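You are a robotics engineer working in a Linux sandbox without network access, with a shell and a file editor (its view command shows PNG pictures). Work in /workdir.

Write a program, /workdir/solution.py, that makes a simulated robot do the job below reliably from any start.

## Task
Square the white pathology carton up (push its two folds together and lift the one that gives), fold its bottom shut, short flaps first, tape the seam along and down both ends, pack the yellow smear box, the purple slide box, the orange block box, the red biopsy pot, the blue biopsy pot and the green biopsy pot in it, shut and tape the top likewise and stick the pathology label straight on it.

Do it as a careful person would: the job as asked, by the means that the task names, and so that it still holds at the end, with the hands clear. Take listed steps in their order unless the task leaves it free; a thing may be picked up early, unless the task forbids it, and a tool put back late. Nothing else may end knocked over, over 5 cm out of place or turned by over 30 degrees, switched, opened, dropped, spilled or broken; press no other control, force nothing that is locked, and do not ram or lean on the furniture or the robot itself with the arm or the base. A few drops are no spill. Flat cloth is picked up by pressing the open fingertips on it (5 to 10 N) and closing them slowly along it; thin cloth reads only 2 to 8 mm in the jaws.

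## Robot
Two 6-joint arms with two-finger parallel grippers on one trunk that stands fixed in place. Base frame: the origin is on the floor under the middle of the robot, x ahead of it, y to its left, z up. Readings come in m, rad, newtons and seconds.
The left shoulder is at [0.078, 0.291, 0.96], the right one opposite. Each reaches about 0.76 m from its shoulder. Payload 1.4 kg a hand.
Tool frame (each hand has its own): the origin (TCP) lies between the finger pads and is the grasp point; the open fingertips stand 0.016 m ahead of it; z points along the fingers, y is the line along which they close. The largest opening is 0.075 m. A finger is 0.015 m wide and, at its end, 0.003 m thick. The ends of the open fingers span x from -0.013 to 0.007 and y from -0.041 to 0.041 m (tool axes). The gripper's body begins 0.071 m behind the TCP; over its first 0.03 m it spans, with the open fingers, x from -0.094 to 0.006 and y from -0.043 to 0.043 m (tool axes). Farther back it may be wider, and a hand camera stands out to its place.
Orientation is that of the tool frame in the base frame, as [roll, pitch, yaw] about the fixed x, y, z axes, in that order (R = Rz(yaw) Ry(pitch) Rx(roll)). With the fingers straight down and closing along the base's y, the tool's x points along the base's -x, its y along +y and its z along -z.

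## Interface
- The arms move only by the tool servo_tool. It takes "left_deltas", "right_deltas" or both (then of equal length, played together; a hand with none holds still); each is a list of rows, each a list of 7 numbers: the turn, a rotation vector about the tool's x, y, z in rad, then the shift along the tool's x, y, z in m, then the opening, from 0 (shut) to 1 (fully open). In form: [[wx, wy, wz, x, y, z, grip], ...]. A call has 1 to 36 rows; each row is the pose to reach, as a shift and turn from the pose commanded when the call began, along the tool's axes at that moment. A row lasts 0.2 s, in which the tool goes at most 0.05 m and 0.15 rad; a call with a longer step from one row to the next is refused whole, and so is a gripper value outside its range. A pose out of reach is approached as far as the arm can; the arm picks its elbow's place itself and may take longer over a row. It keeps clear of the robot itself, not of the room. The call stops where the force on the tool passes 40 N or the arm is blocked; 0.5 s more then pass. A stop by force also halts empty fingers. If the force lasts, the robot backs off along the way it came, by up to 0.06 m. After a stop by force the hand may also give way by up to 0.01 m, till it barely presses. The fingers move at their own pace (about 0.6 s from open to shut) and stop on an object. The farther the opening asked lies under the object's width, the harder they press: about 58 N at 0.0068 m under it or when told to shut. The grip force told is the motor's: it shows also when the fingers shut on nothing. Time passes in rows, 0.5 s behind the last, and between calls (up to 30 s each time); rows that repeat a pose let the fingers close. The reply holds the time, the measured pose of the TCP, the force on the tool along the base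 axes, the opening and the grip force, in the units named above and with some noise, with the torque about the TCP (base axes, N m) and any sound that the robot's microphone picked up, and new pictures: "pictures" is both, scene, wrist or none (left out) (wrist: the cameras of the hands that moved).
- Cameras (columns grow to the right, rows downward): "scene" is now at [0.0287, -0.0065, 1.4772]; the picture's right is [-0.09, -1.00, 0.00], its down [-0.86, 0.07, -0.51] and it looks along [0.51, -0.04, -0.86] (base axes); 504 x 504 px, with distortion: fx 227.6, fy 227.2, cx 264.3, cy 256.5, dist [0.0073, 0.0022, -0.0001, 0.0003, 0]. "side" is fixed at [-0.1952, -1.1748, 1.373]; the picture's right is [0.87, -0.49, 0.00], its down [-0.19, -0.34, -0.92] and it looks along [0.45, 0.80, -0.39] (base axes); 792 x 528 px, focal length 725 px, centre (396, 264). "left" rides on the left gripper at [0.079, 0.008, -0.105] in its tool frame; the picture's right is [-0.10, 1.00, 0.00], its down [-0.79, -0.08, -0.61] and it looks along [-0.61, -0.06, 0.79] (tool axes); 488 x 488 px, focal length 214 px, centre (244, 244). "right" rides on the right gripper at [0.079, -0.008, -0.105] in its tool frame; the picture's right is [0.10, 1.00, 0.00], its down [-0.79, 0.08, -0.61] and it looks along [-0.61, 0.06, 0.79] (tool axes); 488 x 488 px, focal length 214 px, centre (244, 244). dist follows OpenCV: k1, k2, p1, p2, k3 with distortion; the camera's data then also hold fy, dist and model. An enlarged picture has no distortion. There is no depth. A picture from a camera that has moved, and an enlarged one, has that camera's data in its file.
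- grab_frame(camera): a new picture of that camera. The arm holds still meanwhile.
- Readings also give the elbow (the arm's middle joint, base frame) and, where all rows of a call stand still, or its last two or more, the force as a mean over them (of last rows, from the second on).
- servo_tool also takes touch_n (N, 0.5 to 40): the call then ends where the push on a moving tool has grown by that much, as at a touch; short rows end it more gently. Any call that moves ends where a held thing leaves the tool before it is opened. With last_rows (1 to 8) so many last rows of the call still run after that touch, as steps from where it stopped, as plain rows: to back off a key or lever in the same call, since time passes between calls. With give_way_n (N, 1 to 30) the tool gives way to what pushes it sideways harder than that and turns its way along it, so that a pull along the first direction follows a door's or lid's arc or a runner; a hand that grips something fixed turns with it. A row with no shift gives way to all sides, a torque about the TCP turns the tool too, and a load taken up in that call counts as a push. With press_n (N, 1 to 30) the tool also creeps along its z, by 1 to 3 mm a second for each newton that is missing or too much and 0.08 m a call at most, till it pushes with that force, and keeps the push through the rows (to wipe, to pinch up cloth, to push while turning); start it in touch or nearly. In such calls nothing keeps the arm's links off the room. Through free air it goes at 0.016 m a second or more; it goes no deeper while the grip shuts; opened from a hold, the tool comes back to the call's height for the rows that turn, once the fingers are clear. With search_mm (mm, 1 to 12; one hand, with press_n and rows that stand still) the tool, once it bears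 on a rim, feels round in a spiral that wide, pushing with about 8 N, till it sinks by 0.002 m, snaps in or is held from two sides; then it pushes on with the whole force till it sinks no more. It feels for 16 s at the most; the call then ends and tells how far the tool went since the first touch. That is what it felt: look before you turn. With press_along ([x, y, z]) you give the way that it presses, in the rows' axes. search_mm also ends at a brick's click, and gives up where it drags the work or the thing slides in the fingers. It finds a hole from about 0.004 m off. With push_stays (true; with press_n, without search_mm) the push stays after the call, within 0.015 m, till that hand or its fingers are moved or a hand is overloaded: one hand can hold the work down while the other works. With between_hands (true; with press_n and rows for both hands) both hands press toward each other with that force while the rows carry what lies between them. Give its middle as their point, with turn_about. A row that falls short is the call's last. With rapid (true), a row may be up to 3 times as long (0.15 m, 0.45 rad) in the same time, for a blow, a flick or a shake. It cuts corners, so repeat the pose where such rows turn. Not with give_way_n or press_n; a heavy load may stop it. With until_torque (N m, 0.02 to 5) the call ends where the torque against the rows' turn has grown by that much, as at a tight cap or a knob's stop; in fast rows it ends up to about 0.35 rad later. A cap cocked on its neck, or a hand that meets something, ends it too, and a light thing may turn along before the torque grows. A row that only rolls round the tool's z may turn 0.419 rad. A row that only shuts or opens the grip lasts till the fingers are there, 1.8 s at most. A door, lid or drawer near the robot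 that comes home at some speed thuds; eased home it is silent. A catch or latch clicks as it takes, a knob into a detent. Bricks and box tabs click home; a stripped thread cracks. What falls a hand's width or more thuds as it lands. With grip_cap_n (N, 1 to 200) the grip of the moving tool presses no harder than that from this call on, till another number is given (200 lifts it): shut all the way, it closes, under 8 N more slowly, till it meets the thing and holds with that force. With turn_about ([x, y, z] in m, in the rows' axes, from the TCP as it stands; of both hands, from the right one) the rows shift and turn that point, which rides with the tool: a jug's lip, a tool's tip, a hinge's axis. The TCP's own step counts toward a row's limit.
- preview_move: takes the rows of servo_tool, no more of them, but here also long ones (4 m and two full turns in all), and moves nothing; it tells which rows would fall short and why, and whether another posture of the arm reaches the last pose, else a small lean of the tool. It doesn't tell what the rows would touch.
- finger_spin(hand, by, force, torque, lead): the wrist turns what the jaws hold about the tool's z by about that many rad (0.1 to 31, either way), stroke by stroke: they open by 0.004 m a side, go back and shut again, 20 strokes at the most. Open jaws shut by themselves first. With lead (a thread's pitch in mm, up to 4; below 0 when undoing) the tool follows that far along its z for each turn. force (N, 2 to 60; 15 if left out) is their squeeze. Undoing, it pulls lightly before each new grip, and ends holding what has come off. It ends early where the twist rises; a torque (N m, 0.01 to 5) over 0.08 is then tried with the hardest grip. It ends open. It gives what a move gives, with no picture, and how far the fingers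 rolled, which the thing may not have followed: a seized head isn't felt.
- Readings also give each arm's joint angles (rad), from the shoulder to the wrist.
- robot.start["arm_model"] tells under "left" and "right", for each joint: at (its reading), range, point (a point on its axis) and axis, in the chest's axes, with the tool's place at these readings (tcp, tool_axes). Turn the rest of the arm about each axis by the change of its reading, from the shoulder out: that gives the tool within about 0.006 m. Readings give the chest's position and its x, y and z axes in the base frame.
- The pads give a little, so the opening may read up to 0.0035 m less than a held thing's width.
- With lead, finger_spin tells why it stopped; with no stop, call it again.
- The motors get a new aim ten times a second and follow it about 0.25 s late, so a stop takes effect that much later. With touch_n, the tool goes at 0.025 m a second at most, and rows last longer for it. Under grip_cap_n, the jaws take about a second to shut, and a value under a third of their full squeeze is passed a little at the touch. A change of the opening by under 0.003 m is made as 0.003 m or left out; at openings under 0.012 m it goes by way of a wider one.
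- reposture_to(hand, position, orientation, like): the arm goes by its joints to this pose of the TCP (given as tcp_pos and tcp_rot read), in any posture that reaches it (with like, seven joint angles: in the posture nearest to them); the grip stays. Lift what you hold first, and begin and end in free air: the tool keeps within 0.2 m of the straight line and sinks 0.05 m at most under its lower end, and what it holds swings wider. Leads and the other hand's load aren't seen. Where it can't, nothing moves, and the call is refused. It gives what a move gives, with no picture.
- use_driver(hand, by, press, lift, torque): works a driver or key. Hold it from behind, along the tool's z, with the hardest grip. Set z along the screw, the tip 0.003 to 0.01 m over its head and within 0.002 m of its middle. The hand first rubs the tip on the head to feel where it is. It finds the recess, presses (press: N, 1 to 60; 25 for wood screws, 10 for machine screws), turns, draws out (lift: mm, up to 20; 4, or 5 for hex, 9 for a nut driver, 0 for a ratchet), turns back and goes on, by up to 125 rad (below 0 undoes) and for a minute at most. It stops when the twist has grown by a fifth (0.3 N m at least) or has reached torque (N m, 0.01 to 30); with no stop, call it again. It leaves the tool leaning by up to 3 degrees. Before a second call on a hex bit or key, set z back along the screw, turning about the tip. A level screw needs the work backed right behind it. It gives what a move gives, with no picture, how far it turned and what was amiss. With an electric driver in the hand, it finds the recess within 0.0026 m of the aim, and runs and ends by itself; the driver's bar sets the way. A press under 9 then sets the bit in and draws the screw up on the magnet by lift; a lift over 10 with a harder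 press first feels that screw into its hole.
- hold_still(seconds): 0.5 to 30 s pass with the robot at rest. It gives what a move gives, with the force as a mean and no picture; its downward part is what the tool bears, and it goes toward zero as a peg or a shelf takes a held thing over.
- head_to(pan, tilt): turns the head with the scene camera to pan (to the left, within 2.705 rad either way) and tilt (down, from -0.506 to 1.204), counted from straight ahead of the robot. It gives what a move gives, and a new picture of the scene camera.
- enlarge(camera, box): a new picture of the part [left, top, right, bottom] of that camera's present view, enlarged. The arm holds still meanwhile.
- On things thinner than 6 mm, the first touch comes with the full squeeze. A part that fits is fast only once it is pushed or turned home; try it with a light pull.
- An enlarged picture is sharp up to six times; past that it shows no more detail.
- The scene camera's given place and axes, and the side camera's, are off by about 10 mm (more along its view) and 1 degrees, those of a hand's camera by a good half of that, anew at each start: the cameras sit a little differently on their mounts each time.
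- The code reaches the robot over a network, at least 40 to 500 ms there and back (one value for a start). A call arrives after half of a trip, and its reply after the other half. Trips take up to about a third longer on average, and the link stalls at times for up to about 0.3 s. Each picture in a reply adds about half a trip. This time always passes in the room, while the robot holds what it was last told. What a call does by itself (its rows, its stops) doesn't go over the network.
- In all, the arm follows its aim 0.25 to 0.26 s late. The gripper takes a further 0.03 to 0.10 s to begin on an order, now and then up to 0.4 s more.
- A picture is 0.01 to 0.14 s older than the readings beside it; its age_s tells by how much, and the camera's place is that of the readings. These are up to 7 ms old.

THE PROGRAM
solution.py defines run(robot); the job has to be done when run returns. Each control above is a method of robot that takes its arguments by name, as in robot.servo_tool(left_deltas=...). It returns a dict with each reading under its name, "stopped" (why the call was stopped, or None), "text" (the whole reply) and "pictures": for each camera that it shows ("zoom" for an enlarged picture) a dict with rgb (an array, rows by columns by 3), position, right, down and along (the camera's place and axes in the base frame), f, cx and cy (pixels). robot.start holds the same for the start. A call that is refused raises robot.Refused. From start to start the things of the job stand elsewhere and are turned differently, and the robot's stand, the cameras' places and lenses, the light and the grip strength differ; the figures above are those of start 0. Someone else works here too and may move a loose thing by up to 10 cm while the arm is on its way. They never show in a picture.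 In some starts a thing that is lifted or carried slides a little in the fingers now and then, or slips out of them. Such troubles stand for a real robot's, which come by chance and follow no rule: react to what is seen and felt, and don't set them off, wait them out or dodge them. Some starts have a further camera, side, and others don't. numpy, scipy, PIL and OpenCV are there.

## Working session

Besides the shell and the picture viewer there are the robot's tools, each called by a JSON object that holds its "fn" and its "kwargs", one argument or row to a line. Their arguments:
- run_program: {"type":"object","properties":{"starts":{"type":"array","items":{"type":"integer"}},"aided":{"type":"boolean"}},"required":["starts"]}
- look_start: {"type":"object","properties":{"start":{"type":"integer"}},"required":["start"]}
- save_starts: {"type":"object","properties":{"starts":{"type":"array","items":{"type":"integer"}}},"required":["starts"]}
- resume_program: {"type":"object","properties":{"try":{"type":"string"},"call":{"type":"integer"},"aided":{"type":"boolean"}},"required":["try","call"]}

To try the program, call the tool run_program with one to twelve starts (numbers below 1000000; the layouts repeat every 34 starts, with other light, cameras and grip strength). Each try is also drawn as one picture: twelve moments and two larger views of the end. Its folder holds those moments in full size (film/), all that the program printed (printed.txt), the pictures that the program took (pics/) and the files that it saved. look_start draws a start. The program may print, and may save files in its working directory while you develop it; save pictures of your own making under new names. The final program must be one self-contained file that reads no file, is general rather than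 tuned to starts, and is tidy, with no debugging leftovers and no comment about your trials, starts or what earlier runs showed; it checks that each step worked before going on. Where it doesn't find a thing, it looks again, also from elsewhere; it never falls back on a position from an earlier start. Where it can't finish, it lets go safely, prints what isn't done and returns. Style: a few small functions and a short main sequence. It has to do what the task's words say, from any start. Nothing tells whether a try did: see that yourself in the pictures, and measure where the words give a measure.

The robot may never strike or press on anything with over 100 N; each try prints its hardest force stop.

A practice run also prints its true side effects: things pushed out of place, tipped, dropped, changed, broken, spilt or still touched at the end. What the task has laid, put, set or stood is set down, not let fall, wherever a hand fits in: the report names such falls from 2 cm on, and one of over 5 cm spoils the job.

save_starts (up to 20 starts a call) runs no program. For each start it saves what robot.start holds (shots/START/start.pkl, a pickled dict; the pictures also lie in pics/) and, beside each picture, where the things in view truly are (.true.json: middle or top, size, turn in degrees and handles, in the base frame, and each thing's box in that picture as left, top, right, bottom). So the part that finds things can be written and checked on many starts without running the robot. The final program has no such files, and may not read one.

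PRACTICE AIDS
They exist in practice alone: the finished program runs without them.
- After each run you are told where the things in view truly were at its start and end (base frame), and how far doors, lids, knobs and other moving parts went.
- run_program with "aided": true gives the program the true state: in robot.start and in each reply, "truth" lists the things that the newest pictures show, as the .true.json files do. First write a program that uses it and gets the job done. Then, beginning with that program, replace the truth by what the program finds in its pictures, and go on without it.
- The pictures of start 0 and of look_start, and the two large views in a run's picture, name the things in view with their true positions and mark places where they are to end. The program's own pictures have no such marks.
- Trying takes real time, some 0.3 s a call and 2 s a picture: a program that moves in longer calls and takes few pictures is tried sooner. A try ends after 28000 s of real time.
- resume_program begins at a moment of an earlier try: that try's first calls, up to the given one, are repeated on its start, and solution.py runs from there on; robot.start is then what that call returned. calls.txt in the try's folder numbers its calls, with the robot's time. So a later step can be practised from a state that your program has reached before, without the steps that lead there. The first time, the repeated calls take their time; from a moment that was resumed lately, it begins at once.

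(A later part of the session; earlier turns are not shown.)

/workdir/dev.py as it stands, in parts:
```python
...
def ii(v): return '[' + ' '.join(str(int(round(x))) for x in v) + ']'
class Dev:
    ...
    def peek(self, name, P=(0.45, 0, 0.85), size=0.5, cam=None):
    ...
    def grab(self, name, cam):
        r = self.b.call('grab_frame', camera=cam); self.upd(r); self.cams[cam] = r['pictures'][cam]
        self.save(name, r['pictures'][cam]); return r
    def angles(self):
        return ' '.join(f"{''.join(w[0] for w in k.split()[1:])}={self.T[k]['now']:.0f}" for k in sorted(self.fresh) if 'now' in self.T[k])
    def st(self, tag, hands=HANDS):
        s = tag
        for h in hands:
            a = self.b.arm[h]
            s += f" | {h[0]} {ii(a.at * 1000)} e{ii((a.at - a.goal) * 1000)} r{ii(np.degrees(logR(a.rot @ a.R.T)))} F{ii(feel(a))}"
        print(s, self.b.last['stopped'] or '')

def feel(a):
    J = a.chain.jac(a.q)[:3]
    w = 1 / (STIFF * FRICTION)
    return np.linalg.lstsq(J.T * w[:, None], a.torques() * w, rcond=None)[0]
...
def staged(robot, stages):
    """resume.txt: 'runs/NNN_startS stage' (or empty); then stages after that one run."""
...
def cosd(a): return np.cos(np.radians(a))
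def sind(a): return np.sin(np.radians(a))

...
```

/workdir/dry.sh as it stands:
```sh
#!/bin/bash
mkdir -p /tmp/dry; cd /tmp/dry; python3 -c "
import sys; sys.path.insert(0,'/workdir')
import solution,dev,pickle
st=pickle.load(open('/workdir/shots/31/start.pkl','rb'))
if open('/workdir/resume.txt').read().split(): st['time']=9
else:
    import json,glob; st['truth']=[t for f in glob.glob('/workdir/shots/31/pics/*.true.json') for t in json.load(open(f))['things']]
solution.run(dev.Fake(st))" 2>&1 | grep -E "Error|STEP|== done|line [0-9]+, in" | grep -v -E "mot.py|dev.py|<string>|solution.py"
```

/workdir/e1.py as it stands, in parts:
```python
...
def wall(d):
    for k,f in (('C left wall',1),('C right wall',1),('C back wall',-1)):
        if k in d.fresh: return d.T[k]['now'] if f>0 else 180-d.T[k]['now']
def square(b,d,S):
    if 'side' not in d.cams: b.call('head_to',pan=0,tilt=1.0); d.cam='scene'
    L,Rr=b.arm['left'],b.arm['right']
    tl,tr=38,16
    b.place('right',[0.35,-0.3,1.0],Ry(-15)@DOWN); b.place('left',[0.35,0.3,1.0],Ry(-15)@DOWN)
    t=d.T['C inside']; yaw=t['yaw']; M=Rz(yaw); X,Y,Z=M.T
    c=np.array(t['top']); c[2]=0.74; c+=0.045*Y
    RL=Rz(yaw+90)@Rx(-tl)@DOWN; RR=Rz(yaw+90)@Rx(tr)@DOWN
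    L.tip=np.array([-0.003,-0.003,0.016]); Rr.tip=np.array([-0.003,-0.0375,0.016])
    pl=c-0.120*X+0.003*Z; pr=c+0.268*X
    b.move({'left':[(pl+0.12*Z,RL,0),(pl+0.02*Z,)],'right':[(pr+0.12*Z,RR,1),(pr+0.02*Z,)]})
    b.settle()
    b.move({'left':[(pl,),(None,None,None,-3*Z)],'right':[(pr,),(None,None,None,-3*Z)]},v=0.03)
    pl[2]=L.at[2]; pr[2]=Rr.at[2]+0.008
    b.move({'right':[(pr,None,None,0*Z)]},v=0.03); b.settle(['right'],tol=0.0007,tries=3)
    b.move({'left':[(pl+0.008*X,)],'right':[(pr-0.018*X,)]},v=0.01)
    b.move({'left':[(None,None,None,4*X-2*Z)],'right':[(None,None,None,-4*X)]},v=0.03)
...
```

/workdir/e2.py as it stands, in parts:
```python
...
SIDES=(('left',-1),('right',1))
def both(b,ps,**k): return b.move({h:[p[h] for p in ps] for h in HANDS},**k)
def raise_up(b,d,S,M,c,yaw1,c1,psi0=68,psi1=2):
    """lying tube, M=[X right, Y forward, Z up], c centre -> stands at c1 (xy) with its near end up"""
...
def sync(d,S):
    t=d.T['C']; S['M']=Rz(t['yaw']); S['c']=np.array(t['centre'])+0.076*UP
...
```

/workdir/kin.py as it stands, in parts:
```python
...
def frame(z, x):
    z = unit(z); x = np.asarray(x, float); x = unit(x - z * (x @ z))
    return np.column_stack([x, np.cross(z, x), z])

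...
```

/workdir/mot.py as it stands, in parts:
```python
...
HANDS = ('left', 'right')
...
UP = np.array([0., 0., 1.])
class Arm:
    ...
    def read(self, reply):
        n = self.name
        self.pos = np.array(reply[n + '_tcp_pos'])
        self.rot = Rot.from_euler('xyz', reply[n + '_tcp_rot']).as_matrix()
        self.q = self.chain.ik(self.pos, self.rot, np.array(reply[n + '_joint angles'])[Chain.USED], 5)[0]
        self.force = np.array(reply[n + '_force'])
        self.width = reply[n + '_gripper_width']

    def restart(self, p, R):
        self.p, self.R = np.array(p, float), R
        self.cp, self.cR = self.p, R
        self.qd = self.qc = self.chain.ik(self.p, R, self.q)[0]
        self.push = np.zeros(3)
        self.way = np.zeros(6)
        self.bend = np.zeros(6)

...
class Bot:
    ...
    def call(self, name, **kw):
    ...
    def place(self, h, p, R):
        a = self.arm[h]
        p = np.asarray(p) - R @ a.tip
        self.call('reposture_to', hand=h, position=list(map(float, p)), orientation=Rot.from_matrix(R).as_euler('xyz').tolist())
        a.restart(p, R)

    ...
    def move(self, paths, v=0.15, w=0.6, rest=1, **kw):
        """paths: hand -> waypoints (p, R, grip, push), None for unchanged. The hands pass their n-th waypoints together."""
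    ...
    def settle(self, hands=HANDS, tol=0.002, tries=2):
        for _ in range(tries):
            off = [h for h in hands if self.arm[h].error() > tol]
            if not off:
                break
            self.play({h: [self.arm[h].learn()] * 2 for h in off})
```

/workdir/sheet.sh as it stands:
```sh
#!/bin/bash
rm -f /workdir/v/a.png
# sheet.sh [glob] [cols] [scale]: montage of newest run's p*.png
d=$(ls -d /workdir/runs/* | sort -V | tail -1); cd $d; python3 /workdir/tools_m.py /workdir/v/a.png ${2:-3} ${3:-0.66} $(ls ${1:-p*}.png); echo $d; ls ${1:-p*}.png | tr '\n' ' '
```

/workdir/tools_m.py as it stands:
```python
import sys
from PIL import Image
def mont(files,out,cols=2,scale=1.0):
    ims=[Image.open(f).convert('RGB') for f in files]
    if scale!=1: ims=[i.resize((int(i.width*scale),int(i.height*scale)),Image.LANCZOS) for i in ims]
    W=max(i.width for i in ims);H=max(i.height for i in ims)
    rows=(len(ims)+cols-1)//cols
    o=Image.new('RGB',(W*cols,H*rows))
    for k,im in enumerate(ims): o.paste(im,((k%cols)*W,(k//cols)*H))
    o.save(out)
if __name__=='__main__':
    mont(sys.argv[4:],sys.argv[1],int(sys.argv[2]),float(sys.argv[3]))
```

{"fn": "resume_program", "kwargs": {
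  "try": "runs/021_start31",
  "call": 27,
  "aided": true
}}

```text
start 31: the program ran to its end; ended at 75 s after 12 calls; force stops 0; side effects: none; picture: runs/032_start31/film.png
truly, at the start (base frame, m): white pathology carton middle [0.418, -0.034, 0.742], turned -77.0 degrees; yellow smear box middle [0.347, 0.215, 0.755], turned 24.0 degrees; white pathology carton inside top [0.375, -0.044, 0.818], turned -77.0 degrees; purple slide box middle [0.283, 0.373, 0.759], turned 25.0 degrees; orange block box middle [0.315, 0.294, 0.761], turned 18.0 degrees; red biopsy pot middle [0.371, 0.408, 0.765], turned 22.0 degrees; blue biopsy pot middle [0.403, 0.33, 0.765], turned 22.0 degrees; green biopsy pot middle [0.435, 0.251, 0.765], turned 22.0 degrees; pathology label middle [0.34, -0.571, 0.815], turned -72.0 degrees; specimen tray middle [0.352, 0.309, 0.746], turned 22.0 degrees; white pathology carton left bottom flap middle [0.328, -0.019, 0.748], turned to 0.0 degrees (shut 90.0, open 0.0); white pathology carton front bottom flap middle [0.332, -0.054, 0.742], turned to 0.0 degrees (shut 90.0, open 0.0); white pathology carton left wall middle [0.41, 0.0, 0.748], turned to 2.0 degrees (shut 90.0, open 0.0); white pathology carton back bottom flap middle [0.366, -0.2, 0.751], turned to 0.0 degrees (shut 90.0, open 0.0); white pathology carton back wall middle [0.453, -0.18, 0.751], turned to 178.0 degrees (shut 90.0, open 0.0); white pathology carton left top flap middle [0.493, 0.02, 0.748], turned to 0.0 degrees (shut 90.0, open 0.0)
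truly, at the end (base frame, m): white pathology carton middle [0.345, -0.003, 0.742], turned -94.0 degrees; yellow smear box middle [0.347, 0.215, 0.755], turned 24.0 degrees; white pathology carton inside top [0.3, 0.0, 0.818], turned -94.0 degrees; purple slide box middle [0.283, 0.373, 0.759], turned 25.0 degrees; orange block box middle [0.315, 0.294, 0.761], turned 18.0 degrees; red biopsy pot middle [0.371, 0.408, 0.765], turned 22.0 degrees; blue biopsy pot middle [0.403, 0.33, 0.765], turned 22.0 degrees; green biopsy pot middle [0.435, 0.251, 0.765], turned 22.0 degrees; pathology label middle [0.34, -0.571, 0.815], turned -72.0 degrees; white pathology carton left top flap middle [0.437, 0.095, 0.819], turned to 1.1 degrees (shut 90.0, open 0.0); white pathology carton right top flap middle [0.422, -0.127, 0.818], turned to 0.7 degrees (shut 90.0, open 0.0); white pathology carton back top flap middle [0.433, -0.023, 0.895], turned to 0.0 degrees (shut 90.0, open 0.0); white pathology carton left wall middle [0.352, 0.102, 0.819], turned to 84.9 degrees (shut 90.0, open 0.0); white pathology carton right wall middle [0.337, -0.121, 0.818], turned to 84.9 degrees (shut 90.0, open 0.0); white pathology carton back wall middle [0.344, -0.016, 0.895], turned to 95.1 degrees (shut 90.0, open 0.0); white pathology carton left bottom flap middle [0.267, 0.108, 0.819], turned to 0.0 degrees (shut 90.0, open 0.0)
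truly, parts that move: white pathology carton left bottom flap turns from 90 (shut) to 0 (open) degrees: 0 at the start, 0 to 0 on the way, 0 at the end; white pathology carton front bottom flap turns from 90 (shut) to 0 (open) degrees: 0 at the start, 0 to 0 on the way, 0 at the end; white pathology carton left wall turns from 90 (shut) to 0 (open) degrees: 2 at the start, 2 to 86.3 on the way, 84.9 at the end; white pathology carton back bottom flap turns from 90 (shut) to 0 (open) degrees: 0 at the start, 0 to 0 on the way, 0 at the end; white pathology carton back wall turns from 90 (shut) to 0 (open) degrees: 178 at the start, 93.7 to 178 on the way, 95.1 at the end; white pathology carton left top flap turns from 90 (shut) to 0 (open) degrees: 0 at the start, 0 to 1.1 on the way, 1.1 at the end; white pathology carton right wall turns from 90 (shut) to 0 (open) degrees: 86.3 at the start, 84.9 to 86.3 on the way, 84.9 at the end; white pathology carton right bottom flap turns from 90 (shut) to 0 (open) degrees: -0 at the start, -0 to -0 on the way, -0 at the end
sq | l [406 77 821] e[-2 -3 3] r[0 -1 -1] F[1 -5 0] | r [450 -136 822] e[-1 5 4] r[1 0 0] F[-2 5 0] 
    bbf=0 bw=94 lbf=0 ltf=0 lw=86 rbf=-0 rtf=-0 rw=86 [0.43, -0.025, 0.742] -79.0 0
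slid | l [481 92 831] e[-9 -10 13] r[-2 0 -2] F[0 -4 -2] | r [482 -106 824] e[-8 16 6] r[1 0 3] F[0 1 1] 
    btf=0 bw=95 ftf=0 ltf=1 lw=85 rtf=1 rw=85 [0.345, -0.003, 0.742] -94.0 0
lift | l [476 91 847] e[-14 -11 -1] r[-2 2 -3] F[1 -4 -1] | r [483 -105 855] e[-7 17 7] r[2 0 2] F[-1 0 1] 
    btf=0 bw=95 ftf=0 ltf=1 lw=85 rtf=1 rw=85 [0.345, -0.003, 0.742] -94.0 0
off | l [487 153 940] e[-3 1 -8] r[0 1 0] F[-1 0 2] | r [495 -171 956] e[5 1 8] r[1 -1 0] F[0 0 -2] 
    btf=0 bw=95 lbf=0 ltf=1 lw=85 rtf=1 rw=85 [0.345, -0.003, 0.742] -94.0 0
== done sq2 call 39 t 74.7
```

```bash
cd /workdir && ./sheet.sh "p0[01]*" 2 0.9; ls runs/032_start31/film; cat runs/032_start31/calls.txt | tail -14 | cut -c1-200
```

```text
/workdir/runs/032_start31
p00_sq.png p01_slid.png 00_54s.png
01_54s.png
02_59s.png
03_59s.png
04_59s.png
05_66s.png
06_66s.png
07_72s.png
08_72s.png
09_72s.png
10_75s.png
11_75s.png
26 53.6 s servo_tool
27 55.2 s servo_tool
28 57.9 s servo_tool
29 59.2 s servo_tool
30 60.4 s servo_tool
31 63.0 s servo_tool
32 63.2 s enlarge
33 66.4 s servo_tool
34 66.7 s enlarge
35 68.6 s servo_tool
36 68.9 s enlarge
37 72.3 s servo_tool
38 74.7 s servo_tool
39 75.0 s enlarge
```

View /workdir/v/a.png

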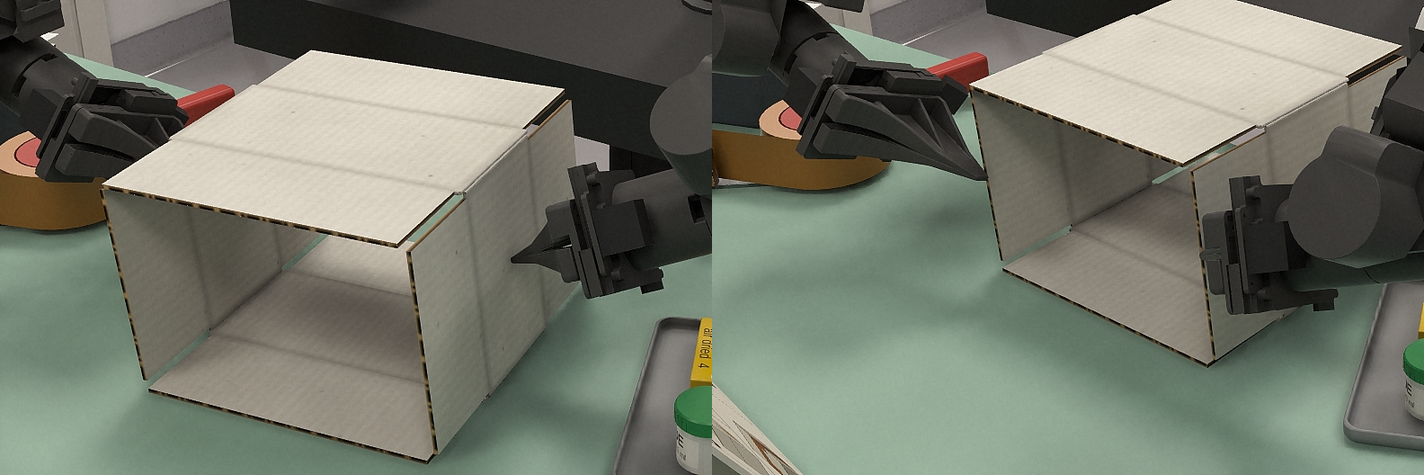

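```bash
cd /workdir && cat >> e2.py <<'EOF'
def fric2(b,d,S):
    L,Rr=b.arm['left'],b.arm['right']
    b.place('right',[0.35,-0.3,1.0],Ry(-15)@DOWN); b.place('left',[0.35,0.3,1.0],Ry(-15)@DOWN)
    for a in (L,Rr): a.tip=np.array([0,0,0.016])
    t=d.T['C']; X,Y,Z=Rz(t['yaw']).T; c=np.array(t['centre']); c[2]=0.7525
    for hold,ph,test,spots in (('right',c+0.22*X,'left',[('lwall',c-0.06*X),('lflap',c-0.06*X-0.09*Y)]),('left',c-0.07*X,'right',[('bwall',c+0.16*X),('bflap',c+0.16*X-0.09*Y)])):
        b.move({hold:[(ph+0.1*UP,Ry(-20)@DOWN,1),(ph,),(None,None,None,-18*UP)],test:[(spots[0][1]+0.1*UP,Ry(-20)@DOWN,0)]})
        for name,p in spots:
            b.move({test:[(p+0.03*UP,),(p,),(None,None,None,-6*UP)]}); out=[]
            for s in (1,-1):
                b.move({test:[(p+s*0.035*X,)]},v=0.03); a=b.arm[test]; out.append(ii(feel(a)*10)+ii((a.at-a.goal)*1000))
            print(name,out); b.move({test:[(a.at,None,None,0*UP),(p+0.03*UP,)]})
        b.move({hold:[(None,None,None,0*UP),(ph+0.1*UP,)]}); d.peek('e',c,0.5); print(d.T['C']['centre'])
EOF
echo -n > resume.txt; cat > solution.py <<'EOF'
import sys; sys.path.insert(0,'/workdir')
from e2 import *
def run(robot): staged(robot,[fric2])
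EOF
./dry.sh
```

```text
== done fric2 call 24 t 0.0
```

{"fn": "run_program", "kwargs": {
  "starts": [31],
  "aided": true
}}

```text
start 31: the program ran to its end; ended at 59 s after 24 calls; force stops 0; side effects: none; picture: runs/033_start31/film.png
truly, at the start (base frame, m): white pathology carton middle [0.418, -0.034, 0.742], turned -77.0 degrees; yellow smear box middle [0.347, 0.215, 0.755], turned 24.0 degrees; white pathology carton inside top [0.375, -0.044, 0.818], turned -77.0 degrees; purple slide box middle [0.283, 0.373, 0.759], turned 25.0 degrees; orange block box middle [0.315, 0.294, 0.761], turned 18.0 degrees; red biopsy pot middle [0.371, 0.408, 0.765], turned 22.0 degrees; blue biopsy pot middle [0.403, 0.33, 0.765], turned 22.0 degrees; green biopsy pot middle [0.435, 0.251, 0.765], turned 22.0 degrees; pathology label middle [0.34, -0.571, 0.815], turned -72.0 degrees; specimen tray middle [0.352, 0.309, 0.746], turned 22.0 degrees; white pathology carton left bottom flap middle [0.328, -0.019, 0.748], turned to 0.0 degrees (shut 90.0, open 0.0); white pathology carton front bottom flap middle [0.332, -0.054, 0.742], turned to 0.0 degrees (shut 90.0, open 0.0); white pathology carton left wall middle [0.41, 0.0, 0.748], turned to 2.0 degrees (shut 90.0, open 0.0); white pathology carton back bottom flap middle [0.366, -0.2, 0.751], turned to 0.0 degrees (shut 90.0, open 0.0); white pathology carton back wall middle [0.453, -0.18, 0.751], turned to 178.0 degrees (shut 90.0, open 0.0); white pathology carton left top flap middle [0.493, 0.02, 0.748], turned to 0.0 degrees (shut 90.0, open 0.0)
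truly, at the end (base frame, m): white pathology carton middle [0.419, -0.035, 0.742], turned -77.0 degrees; yellow smear box middle [0.347, 0.215, 0.755], turned 24.0 degrees; white pathology carton inside top [0.376, -0.045, 0.819], turned -77.0 degrees; purple slide box middle [0.283, 0.373, 0.759], turned 25.0 degrees; orange block box middle [0.315, 0.294, 0.761], turned 18.0 degrees; red biopsy pot middle [0.371, 0.408, 0.765], turned 22.0 degrees; blue biopsy pot middle [0.403, 0.33, 0.765], turned 22.0 degrees; green biopsy pot middle [0.435, 0.251, 0.765], turned 22.0 degrees; pathology label middle [0.34, -0.571, 0.815], turned -72.0 degrees; white pathology carton back bottom flap middle [0.367, -0.201, 0.751], turned to 0.5 degrees (shut 90.0, open 0.0); white pathology carton right bottom flap middle [0.379, -0.234, 0.744], turned to -0.1 degrees (shut 90.0, open 0.0); white pathology carton back wall middle [0.453, -0.181, 0.751], turned to 178.0 degrees (shut 90.0, open 0.0); white pathology carton left wall middle [0.411, -0.001, 0.748], turned to 2.0 degrees (shut 90.0, open 0.0); white pathology carton left bottom flap middle [0.328, -0.02, 0.748], turned to 0.2 degrees (shut 90.0, open 0.0); white pathology carton left top flap middle [0.494, 0.019, 0.748], turned to 0.0 degrees (shut 90.0, open 0.0); white pathology carton front bottom flap middle [0.332, -0.055, 0.742], turned to 0.1 degrees (shut 90.0, open 0.0)
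truly, parts that move: white pathology carton left bottom flap turns from 90 (shut) to 0 (open) degrees: 0 at the start, 0 to 0.5 on the way, 0.2 at the end; white pathology carton front bottom flap turns from 90 (shut) to 0 (open) degrees: 0 at the start, -0.1 to 0.1 on the way, 0.1 at the end; white pathology carton left wall turns from 90 (shut) to 0 (open) degrees: 2 at the start, 2 to 2 on the way, 2 at the end; white pathology carton back bottom flap turns from 90 (shut) to 0 (open) degrees: 0 at the start, 0 to 0.6 on the way, 0.5 at the end; white pathology carton back wall turns from 90 (shut) to 0 (open) degrees: 178 at the start, 178 to 178 on the way, 178 at the end; white pathology carton left top flap turns from 90 (shut) to 0 (open) degrees: 0 at the start, 0 to 0 on the way, 0 at the end; white pathology carton right top flap turns from 90 (shut) to 0 (open) degrees: -0 at the start, -0 to -0 on the way, 0 at the end; white pathology carton back top flap turns from 90 (shut) to 0 (open) degrees: 0 at the start, 0 to 0 on the way, 0 at the end
lwall ['[21 -45 -124][-15 36 5]', '[6 36 -57][3 -26 6]']
lflap ['[17 -45 -131][-12 35 5]', '[49 12 -99][5 -31 6]']
[0.419, -0.034, 0.742]
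bwall ['[24 -33 -90][-14 21 1]', '[-5 64 -82][1 -37 3]']
bflap ['[26 -45 -86][-17 21 -1]', '[-7 72 -95][-2 -39 2]']
[0.419, -0.035, 0.742]
== done fric2 call 24 t 58.8
```

```bash
cd /workdir && cat >> e2.py <<'EOF'
def sq3(b,d,S):
    M,c=S['M'],S['c']; X,Y,Z=M.T
    for h in HANDS: b.arm[h].tip=np.array([-0.003,0,0.016])
    def poses(M,c,gap,push,gam=66,psi=25):
        X,Y,Z=M.T; e=sind(psi)*Y-cosd(psi)*Z; n=-cosd(psi)*Y-sind(psi)*Z
        return {h:(c+s*(0.112+gap)*X,frame(cosd(gam)*e-sind(gam)*s*X,n),0,-s*push*X) for h,s in SIDES}
    def rep(tag):
        d.st(tag); d.peek(tag,c-0.06*X,0.3); print('   ',d.angles(),d.T['C']['centre'],d.T['C']['yaw'],d.T['C']['tilt'],b.arm['left'].force,b.arm['right'].force)
    both(b,[poses(M,c+0.1*UP,0.05,0,40),poses(M,c,0.02,0)]); b.settle()
    both(b,[poses(M,c,0,0),poses(M,c,0,7)],v=0.03); rep('sq')
    b.call('hold_still',seconds=3); rep('wait')
    for dy in (0.01,0.02,0.03,0.0,-0.02):
        both(b,[poses(M,c+dy*Y,0,7)],v=0.03); rep(f'y{dy}')
    both(b,[poses(M,c,0,7),poses(M,c,0,0),poses(M,c,0.03,0)],v=0.05); both(b,[poses(M,c+0.13*UP,0.05,0,20)]); d.peek('e',c,0.5); sync(d,S)
EOF
echo -n "runs/021_start31 square" > resume.txt; cat > solution.py <<'EOF'
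import sys; sys.path.insert(0,'/workdir')
from e2 import *
def run(robot): staged(robot,[square,sq3])
EOF
./dry.sh
```

```text
== done sq3 call 45 t 55.2
```

{"fn": "resume_program", "kwargs": {
  "try": "runs/021_start31",
  "call": 27,
  "aided": true
}}

```text
start 31: the program ran to its end; ended at 85 s after 20 calls; force stops 0; side effects: none; picture: runs/034_start31/film.png
truly, at the start (base frame, m): white pathology carton middle [0.418, -0.034, 0.742], turned -77.0 degrees; yellow smear box middle [0.347, 0.215, 0.755], turned 24.0 degrees; white pathology carton inside top [0.375, -0.044, 0.818], turned -77.0 degrees; purple slide box middle [0.283, 0.373, 0.759], turned 25.0 degrees; orange block box middle [0.315, 0.294, 0.761], turned 18.0 degrees; red biopsy pot middle [0.371, 0.408, 0.765], turned 22.0 degrees; blue biopsy pot middle [0.403, 0.33, 0.765], turned 22.0 degrees; green biopsy pot middle [0.435, 0.251, 0.765], turned 22.0 degrees; pathology label middle [0.34, -0.571, 0.815], turned -72.0 degrees; specimen tray middle [0.352, 0.309, 0.746], turned 22.0 degrees; white pathology carton left bottom flap middle [0.328, -0.019, 0.748], turned to 0.0 degrees (shut 90.0, open 0.0); white pathology carton front bottom flap middle [0.332, -0.054, 0.742], turned to 0.0 degrees (shut 90.0, open 0.0); white pathology carton left wall middle [0.41, 0.0, 0.748], turned to 2.0 degrees (shut 90.0, open 0.0); white pathology carton back bottom flap middle [0.366, -0.2, 0.751], turned to 0.0 degrees (shut 90.0, open 0.0); white pathology carton back wall middle [0.453, -0.18, 0.751], turned to 178.0 degrees (shut 90.0, open 0.0); white pathology carton left top flap middle [0.493, 0.02, 0.748], turned to 0.0 degrees (shut 90.0, open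 0.0)
truly, at the end (base frame, m): white pathology carton middle [0.431, -0.025, 0.742], turned -78.0 degrees; yellow smear box middle [0.347, 0.215, 0.755], turned 24.0 degrees; purple slide box middle [0.283, 0.373, 0.759], turned 25.0 degrees; orange block box middle [0.315, 0.294, 0.761], turned 18.0 degrees; red biopsy pot middle [0.371, 0.408, 0.765], turned 22.0 degrees; blue biopsy pot middle [0.403, 0.33, 0.765], turned 22.0 degrees; green biopsy pot middle [0.435, 0.251, 0.765], turned 22.0 degrees; pathology label middle [0.34, -0.571, 0.815], turned -72.0 degrees; white pathology carton left wall middle [0.409, 0.078, 0.819], turned to 84.9 degrees (shut 90.0, open 0.0); white pathology carton right wall middle [0.456, -0.141, 0.818], turned to 84.9 degrees (shut 90.0, open 0.0); white pathology carton left bottom flap middle [0.326, 0.06, 0.819], turned to 0.0 degrees (shut 90.0, open 0.0); white pathology carton right bottom flap middle [0.373, -0.159, 0.818], turned to -0.0 degrees (shut 90.0, open 0.0); white pathology carton left top flap middle [0.492, 0.096, 0.819], turned to 0.0 degrees (shut 90.0, open 0.0); white pathology carton back wall middle [0.434, -0.038, 0.895], turned to 95.1 degrees (shut 90.0, open 0.0); white pathology carton back bottom flap middle [0.347, -0.057, 0.895], turned to 0.0 degrees (shut 90.0, open 0.0); white pathology carton right top flap middle [0.539, -0.123, 0.818], turned to -0.0 degrees (shut 90.0, open 0.0)
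truly, parts that move: white pathology carton left bottom flap turns from 90 (shut) to 0 (open) degrees: 0 at the start, 0 to 0 on the way, 0 at the end; white pathology carton front bottom flap turns from 90 (shut) to 0 (open) degrees: 0 at the start, 0 to 0 on the way, 0 at the end; white pathology carton left wall turns from 90 (shut) to 0 (open) degrees: 2 at the start, 2 to 86.3 on the way, 84.9 at the end; white pathology carton back bottom flap turns from 90 (shut) to 0 (open) degrees: 0 at the start, 0 to 0 on the way, 0 at the end; white pathology carton back wall turns from 90 (shut) to 0 (open) degrees: 178 at the start, 93.7 to 178 on the way, 95.1 at the end; white pathology carton left top flap turns from 90 (shut) to 0 (open) degrees: 0 at the start, 0 to 0 on the way, 0 at the end; white pathology carton right wall turns from 90 (shut) to 0 (open) degrees: 86.3 at the start, 84.9 to 86.3 on the way, 84.9 at the end; white pathology carton right bottom flap turns from 90 (shut) to 0 (open) degrees: -0 at the start, -0 to -0 on the way, -0 at the end
sq | l [406 77 821] e[-3 -3 3] r[0 0 0] F[1 -5 1] | r [449 -136 822] e[-2 5 4] r[1 0 0] F[-2 5 0] 
    bbf=0 bw=94 lbf=0 ltf=0 lw=86 rbf=-0 rtf=-0 rw=86 [0.43, -0.025, 0.742] -79.0 0 [-5.2  7.9  5. ] [ 4.2 -4.9 -4.1]
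wait | l [406 76 821] e[-2 -3 3] r[0 0 0] F[1 -5 1] | r [450 -136 822] e[-2 5 4] r[1 0 0] F[-2 5 0] 
    bbf=0 bw=94 lbf=0 ltf=0 lw=86 rbf=-0 rtf=-0 rw=86 [0.431, -0.025, 0.742] -78.0 0 [-4.7  7.3  5.3] [ 1.5 -5.1 -3.8]
y0.01 | l [415 78 825] e[-3 -4 7] r[-1 -1 -1] F[1 -6 -1] | r [460 -134 823] e[-1 4 5] r[1 0 0] F[-1 6 0] 
    btf=0 bw=94 lbf=0 ltf=0 lw=86 rbf=-0 rtf=-0 rw=86 [0.431, -0.026, 0.742] -78.0 0 [-8.7  2.8  4.5] [-9.5 -0.5  1.3]
y0.02 | l [424 79 825] e[-4 -4 7] r[-1 -1 -1] F[1 -5 -1] | r [470 -132 824] e[-1 4 6] r[1 0 0] F[-1 6 0] 
    btf=0 bw=94 lbf=0 ltf=0 lw=86 rbf=-0 rtf=-0 rw=86 [0.431, -0.026, 0.742] -78.0 0 [-7.6  3.5  3.8] [-10.3  -1.6   2.8]
y0.03 | l [434 81 825] e[-4 -4 7] r[-1 -1 -1] F[1 -5 -1] | r [481 -130 825] e[0 4 7] r[1 0 0] F[-2 6 0] 
    btf=0 bw=95 lbf=0 ltf=0 lw=85 rbf=-0 rtf=-0 rw=85 [0.431, -0.026, 0.742] -78.0 0 [-9.   3.6  4.9] [-10.2  -0.7   1.6]
y0.0 | l [406 78 817] e[-3 -1 -1] r[0 1 -1] F[2 -7 0] | r [450 -134 821] e[-2 6 3] r[1 1 1] F[0 5 0] 
    bbf=0 bw=95 lbf=0 ltf=0 lw=85 rbf=-0 rtf=-0 rw=85 [0.43, -0.025, 0.745] -79.0 2 [ 5.3  7.2 -6.1] [ 9.7 -6.6 -4.5]
y-0.02 | l [387 75 817] e[-2 -1 -1] r[0 1 -1] F[2 -7 0] | r [430 -138 822] e[-2 6 4] r[1 0 1] F[-1 5 0] 
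    bbf=0 bw=95 lbf=0 ltf=0 lw=85 rbf=-0 rtf=-0 rw=85 [0.43, -0.025, 0.745] -79.0 2 [ 5.3  6.8 -5.9] [ 9.7 -8.2 -4. ]
== done sq3 call 47 t 84.3
```

```bash
cd /workdir && ./sheet.sh "p0[0456]*" 2 0.85
```

```text
/workdir/runs/034_start31
p00_sq.png p04_y0.03.png p05_y0.0.png p06_y-0.02.png 
```

View /workdir/v/a.png

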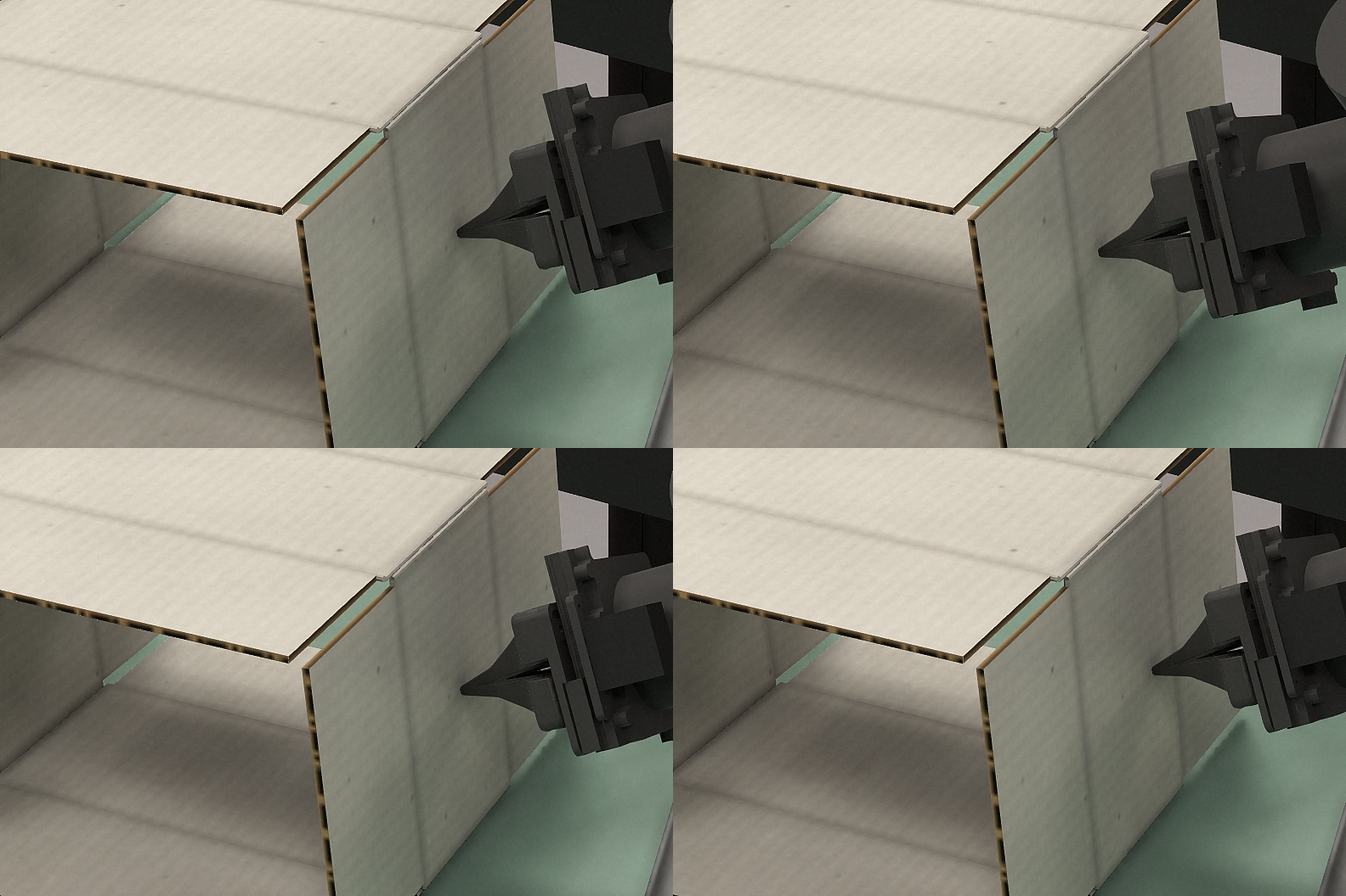

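```bash
cd /workdir && cat >> e2.py <<'EOF'
def sq4(b,d,S):
    M,c=S['M'],S['c']; X,Y,Z=M.T
    for h in HANDS: b.arm[h].tip=np.array([-0.003,0,0.016])
    def poses(M,c,gap,push,gam=66,psi=25):
        X,Y,Z=M.T; e=sind(psi)*Y-cosd(psi)*Z; n=-cosd(psi)*Y-sind(psi)*Z
        return {h:(c+s*(0.112+gap)*X,frame(cosd(gam)*e-sind(gam)*s*X,n),0,-s*push*X) for h,s in SIDES}
    def rep(tag):
        d.st(tag); d.peek(tag,c,0.5); print('   ',d.angles(),d.T['C']['centre'],d.T['C']['yaw'],d.T['C']['tilt'])
    p=c+0.078*Z
    b.move({'right':[(p+0.03*UP,Ry(-25)@DOWN,0),(p,),(None,None,None,-4*UP)]}); rep('top')
    b.move({'right':[(p+0.03*Y,)]},v=0.03); rep('dragged'); b.move({'right':[(None,None,None,0*UP),(p+0.03*Y+0.04*UP,)]}); sync(d,S); M,c=S['M'],S['c']; X,Y,Z=M.T
    both(b,[poses(M,c+0.1*UP,0.05,0,40),poses(M,c,0.02,0)]); b.settle()
    both(b,[poses(M,c,0,0)],v=0.03); b.settle()
    for k,dp in enumerate((0*Y,0.02*Y,0.03*UP,-0.03*UP)):
        rows={h+'_deltas':[[0,0,0,*map(float,b.arm[h].cR.T@dp*t),0] for t in np.linspace(0.1,1,10)] for h in HANDS}
        Rr=b.arm['right']
        r=b.call('servo_tool',**rows,press_n=8,between_hands=True); rep(f'bh{k}')
        if k==0: print(r['text'][-400:])
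    for h in HANDS: b.arm[h].restart(b.arm[h].pos,b.arm[h].rot)
    both(b,[poses(M,c,0.03,0)],v=0.05); both(b,[poses(M,c+0.13*UP,0.05,0,20)]); d.peek('e',c,0.5); sync(d,S)
EOF
cat > solution.py <<'EOF'
import sys; sys.path.insert(0,'/workdir')
from e2 import *
def run(robot): staged(robot,[square,sq4])
EOF
./dry.sh
```

```text
== done sq4 call 45 t 55.2
```

{"fn": "resume_program", "kwargs": {
  "try": "runs/021_start31",
  "call": 27,
  "aided": true
}}

```text
start 31: the program ran to its end; ended at 93 s after 22 calls; force stops 0; side effects: none; picture: runs/035_start31/film.png
truly, at the start (base frame, m): white pathology carton middle [0.418, -0.034, 0.742], turned -77.0 degrees; yellow smear box middle [0.347, 0.215, 0.755], turned 24.0 degrees; white pathology carton inside top [0.375, -0.044, 0.818], turned -77.0 degrees; purple slide box middle [0.283, 0.373, 0.759], turned 25.0 degrees; orange block box middle [0.315, 0.294, 0.761], turned 18.0 degrees; red biopsy pot middle [0.371, 0.408, 0.765], turned 22.0 degrees; blue biopsy pot middle [0.403, 0.33, 0.765], turned 22.0 degrees; green biopsy pot middle [0.435, 0.251, 0.765], turned 22.0 degrees; pathology label middle [0.34, -0.571, 0.815], turned -72.0 degrees; specimen tray middle [0.352, 0.309, 0.746], turned 22.0 degrees; white pathology carton left bottom flap middle [0.328, -0.019, 0.748], turned to 0.0 degrees (shut 90.0, open 0.0); white pathology carton front bottom flap middle [0.332, -0.054, 0.742], turned to 0.0 degrees (shut 90.0, open 0.0); white pathology carton left wall middle [0.41, 0.0, 0.748], turned to 2.0 degrees (shut 90.0, open 0.0); white pathology carton back bottom flap middle [0.366, -0.2, 0.751], turned to 0.0 degrees (shut 90.0, open 0.0); white pathology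 carton back wall middle [0.453, -0.18, 0.751], turned to 178.0 degrees (shut 90.0, open 0.0); white pathology carton left top flap middle [0.493, 0.02, 0.748], turned to 0.0 degrees (shut 90.0, open 0.0)
truly, at the end (base frame, m): white pathology carton middle [0.426, 0.095, 0.742], turned -69.0 degrees; yellow smear box middle [0.339, 0.24, 0.755], turned 25.0 degrees; white pathology carton inside top [0.384, 0.079, 0.818], turned -69.0 degrees; purple slide box middle [0.275, 0.397, 0.759], turned 25.0 degrees; orange block box middle [0.307, 0.318, 0.761], turned 19.0 degrees; red biopsy pot middle [0.363, 0.433, 0.765], turned 22.0 degrees; blue biopsy pot middle [0.395, 0.354, 0.765], turned 22.0 degrees; green biopsy pot middle [0.427, 0.275, 0.765], turned 22.0 degrees; pathology label middle [0.34, -0.571, 0.815], turned -72.0 degrees; white pathology carton back bottom flap middle [0.384, -0.045, 0.841], turned to 0.0 degrees (shut 90.0, open 0.0); white pathology carton back wall middle [0.467, -0.013, 0.841], turned to 140.4 degrees (shut 90.0, open 0.0); white pathology carton left wall middle [0.407, 0.145, 0.793], turned to 39.6 degrees (shut 90.0, open 0.0); white pathology carton right bottom flap middle [0.407, -0.093, 0.79], turned to -0.0 degrees (shut 90.0, open 0.0); white pathology carton left top flap middle [0.487, 0.175, 0.793], turned to 0.0 degrees (shut 90.0, open 0.0); white pathology carton right wall middle [0.486, -0.063, 0.79], turned to 39.6 degrees (shut 90.0, open 0.0); white pathology carton back top flap middle [0.55, 0.019, 0.841], turned to 0.0 degrees (shut 90.0, open 0.0)
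truly, parts that move: white pathology carton left bottom flap turns from 90 (shut) to 0 (open) degrees: 0 at the start, 0 to 0 on the way, 0 at the end; white pathology carton front bottom flap turns from 90 (shut) to 0 (open) degrees: 0 at the start, 0 to 0 on the way, 0 at the end; white pathology carton left wall turns from 90 (shut) to 0 (open) degrees: 2 at the start, 2 to 86.3 on the way, 39.6 at the end; white pathology carton back bottom flap turns from 90 (shut) to 0 (open) degrees: 0 at the start, 0 to 0 on the way, 0 at the end; white pathology carton back wall turns from 90 (shut) to 0 (open) degrees: 178 at the start, 93.7 to 178 on the way, 140.4 at the end; white pathology carton left top flap turns from 90 (shut) to 0 (open) degrees: 0 at the start, 0 to 0 on the way, 0 at the end; white pathology carton right wall turns from 90 (shut) to 0 (open) degrees: 86.3 at the start, 23.3 to 86.3 on the way, 39.6 at the end; white pathology carton right bottom flap turns from 90 (shut) to 0 (open) degrees: -0 at the start, -0 to -0 on the way, -0 at the end
top | l [371 176 862] e[0 1 2] r[0 0 0] F[0 0 0] | r [409 -34 902] e[-21 -4 6] r[-1 4 2] F[5 1 -9] 
    bbf=0 btf=0 bw=95 lbf=0 ltf=0 lw=85 rbf=-0 rw=85 [0.428, -0.025, 0.742] -79.0 0
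dragged | l [371 176 862] e[0 1 2] r[0 0 0] F[0 0 0] | r [440 -34 879] e[-20 -10 -17] r[-2 5 1] F[2 1 -1] 
    bbf=0 btf=0 bw=123 lbf=0 lw=57 rbf=-0 rtf=-0 rw=57 [0.454, 0.04, 0.742] -83.0 0
bh0 | l [445 124 819] e[4 -27 1] r[0 0 0] F[-10 20 4] | r [468 -51 818] e[0 21 0] r[-1 1 -1] F[-4 -12 3] 
    bbf=0 btf=0 bw=152 ltf=0 lw=28 rbf=-0 rw=28 [0.42, 0.082, 0.742] -69.0 0
: 0.0
right_grip_force: 35.3
right_joint angles: [0.197, 0.836, 0.0, 1.712, 0.037, 0.475, 0.154]
right_elbow: [0.2721, -0.258, 1.1369]
left joints allow a turn about the tool's z of: [2.443, -1.745]
right joints allow a turn about the tool's z of: [1.92, -2.269]
chest position: [0.0, -0.0001, 0.96]
chest axes: [[1.0, 0.0, 0.0], [0.0, 1.0, 0.0001], [0.0, -0.0001, 1.0]]
head pan, tilt: [-0.222, 1.1]
bh1 | l [455 104 812] e[15 -47 -6] r[0 2 0] F[-14 33 9] | r [471 -21 814] e[4 50 -4] r[-1 3 0] F[-5 -25 7] 
    bbf=0 bw=154 ftf=0 ltf=0 lw=26 rbf=-0 rw=26 [0.423, 0.096, 0.742] -68.0 0
bh2 | l [452 74 818] e[12 -77 0] r[1 5 0] F[-16 52 16] | r [459 9 816] e[-8 80 -2] r[-2 6 1] F[-4 -39 11] 
    bbf=0 btf=0 bw=153 ftf=0 ltf=0 lw=27 rw=27 [0.422, 0.089, 0.742] -68.0 0
bh3 | l [464 41 812] e[24 -110 -6] r[0 2 0] F[-25 73 20] | r [462 43 812] e[-6 114 -6] r[-2 3 1] F[-8 -58 14] 
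    bbf=0 btf=0 bw=156 ftf=0 ltf=0 lw=24 rw=24 [0.426, 0.086, 0.742] -69.0 0
== done sq4 call 49 t 92.3
```

```bash
cd /workdir && cat >> e2.py <<'EOF'
def sq5(b,d,S):
    M,c=S['M'],S['c']; X,Y,Z=M.T
    for h in HANDS: b.arm[h].tip=np.array([-0.003,0,0.016])
    def poses(M,c,gap,push,gam=62,psi=25):
        X,Y,Z=M.T; e=sind(psi)*Y-cosd(psi)*Z; n=-cosd(psi)*Y-sind(psi)*Z
        return {h:(c+s*(0.112+gap)*X,frame(cosd(gam)*e-sind(gam)*s*X,n),0,-s*push*X) for h,s in SIDES}
    def rep(tag):
        d.peek(tag,c,0.5); print('   ',tag,d.angles(),d.T['C']['centre'],d.T['C']['yaw'],d.T['C']['tilt'])
    both(b,[poses(M,c+0.1*UP,0.05,0,40),poses(M,c,0.02,0)]); b.settle()
    both(b,[poses(M,c,0,0),poses(M,c,0,6)],v=0.03); rep('sq')
    both(b,[poses(M,c+0.02*Y,0,6)],v=0.03); rep('fw')
    both(b,[poses(M,c,0,6),poses(M,c,0,0),poses(M,c,0.03,0)],v=0.05); both(b,[poses(M,c+0.13*UP,0.05,0,20)]); d.peek('e',c,0.5); sync(d,S)
def stand(b,d,S):
    raise_up(b,d,S,S['M'],S['c'],-90,[0.40,0.0],psi0=66)
EOF
echo -n > resume.txt; cat > solution.py <<'EOF'
import sys; sys.path.insert(0,'/workdir')
from e2 import *
def run(robot): staged(robot,[square,sq5,stand])
EOF
sed -i 's#shots/31/start.pkl#shots/${1:-31}/start.pkl#; s#shots/31/pics#shots/${1:-31}/pics#' dry.sh; ./dry.sh 9; ./dry.sh 29
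```

```text
  File "/workdir/e1.py", line 28, in square
TypeError: '>' not supported between instances of 'NoneType' and 'int'
  File "/workdir/e1.py", line 15, in square
    raise ValueError(f'{self.name} cannot reach {np.round(p, 3)} {np.round(q, 2)} {miss:.3f}')
ValueError: right cannot reach [ 0.526 -0.221  0.886] [ 0.07  1.23  0.28  1.54  1.29 -0.01] 0.033
```

```bash
cd /workdir && python3 - <<'EOF'
s=open('e1.py').read()
s=s.replace("RL=Rz(yaw+90)@Rx(-tl)@DOWN; RR=Rz(yaw+90)@Rx(tr)@DOWN","RL=Rz(yaw+90)@Rx(-tl)@Ry(-20)@DOWN; RR=Rz(yaw+90)@Rx(tr)@Ry(-20)@DOWN")
s=s.replace("L.tip=np.array([-0.003,-0.003,0.016]); Rr.tip=np.array([-0.003,-0.0375,0.016])","L.tip=np.array([0.002,-0.003,0.016]); Rr.tip=np.array([0.002,-0.0375,0.016])")
s=s.replace("""        if k in d.fresh: return d.T[k]['now'] if f>0 else 180-d.T[k]['now']
""","""        if k in d.fresh: return d.T[k]['now'] if f>0 else 180-d.T[k]['now']
    return 90
""")
s=s.replace("""    t=d.T['C inside']; yaw""","""    if 'C inside' not in d.T: d.grab('s','scene')
    t=d.T['C inside']; yaw""")
s=s.replace("if 'side' not in d.cams: b.call('head_to',pan=0,tilt=1.0); d.cam='scene'","b.call('head_to',pan=0,tilt=1.0)")
open('e1.py','w').write(s)
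EOF
./dry.sh 9; ./dry.sh 29;./dry.sh 2
```

```text
== done square call 22 t 0.0
== done sq5 call 30 t 0.0
== done stand call 45 t 0.0
== done square call 22 t 0.0
== done sq5 call 30 t 0.0
== done stand call 45 t 0.0
== done square call 22 t 0.0
== done sq5 call 30 t 0.0
== done stand call 45 t 0.0
```

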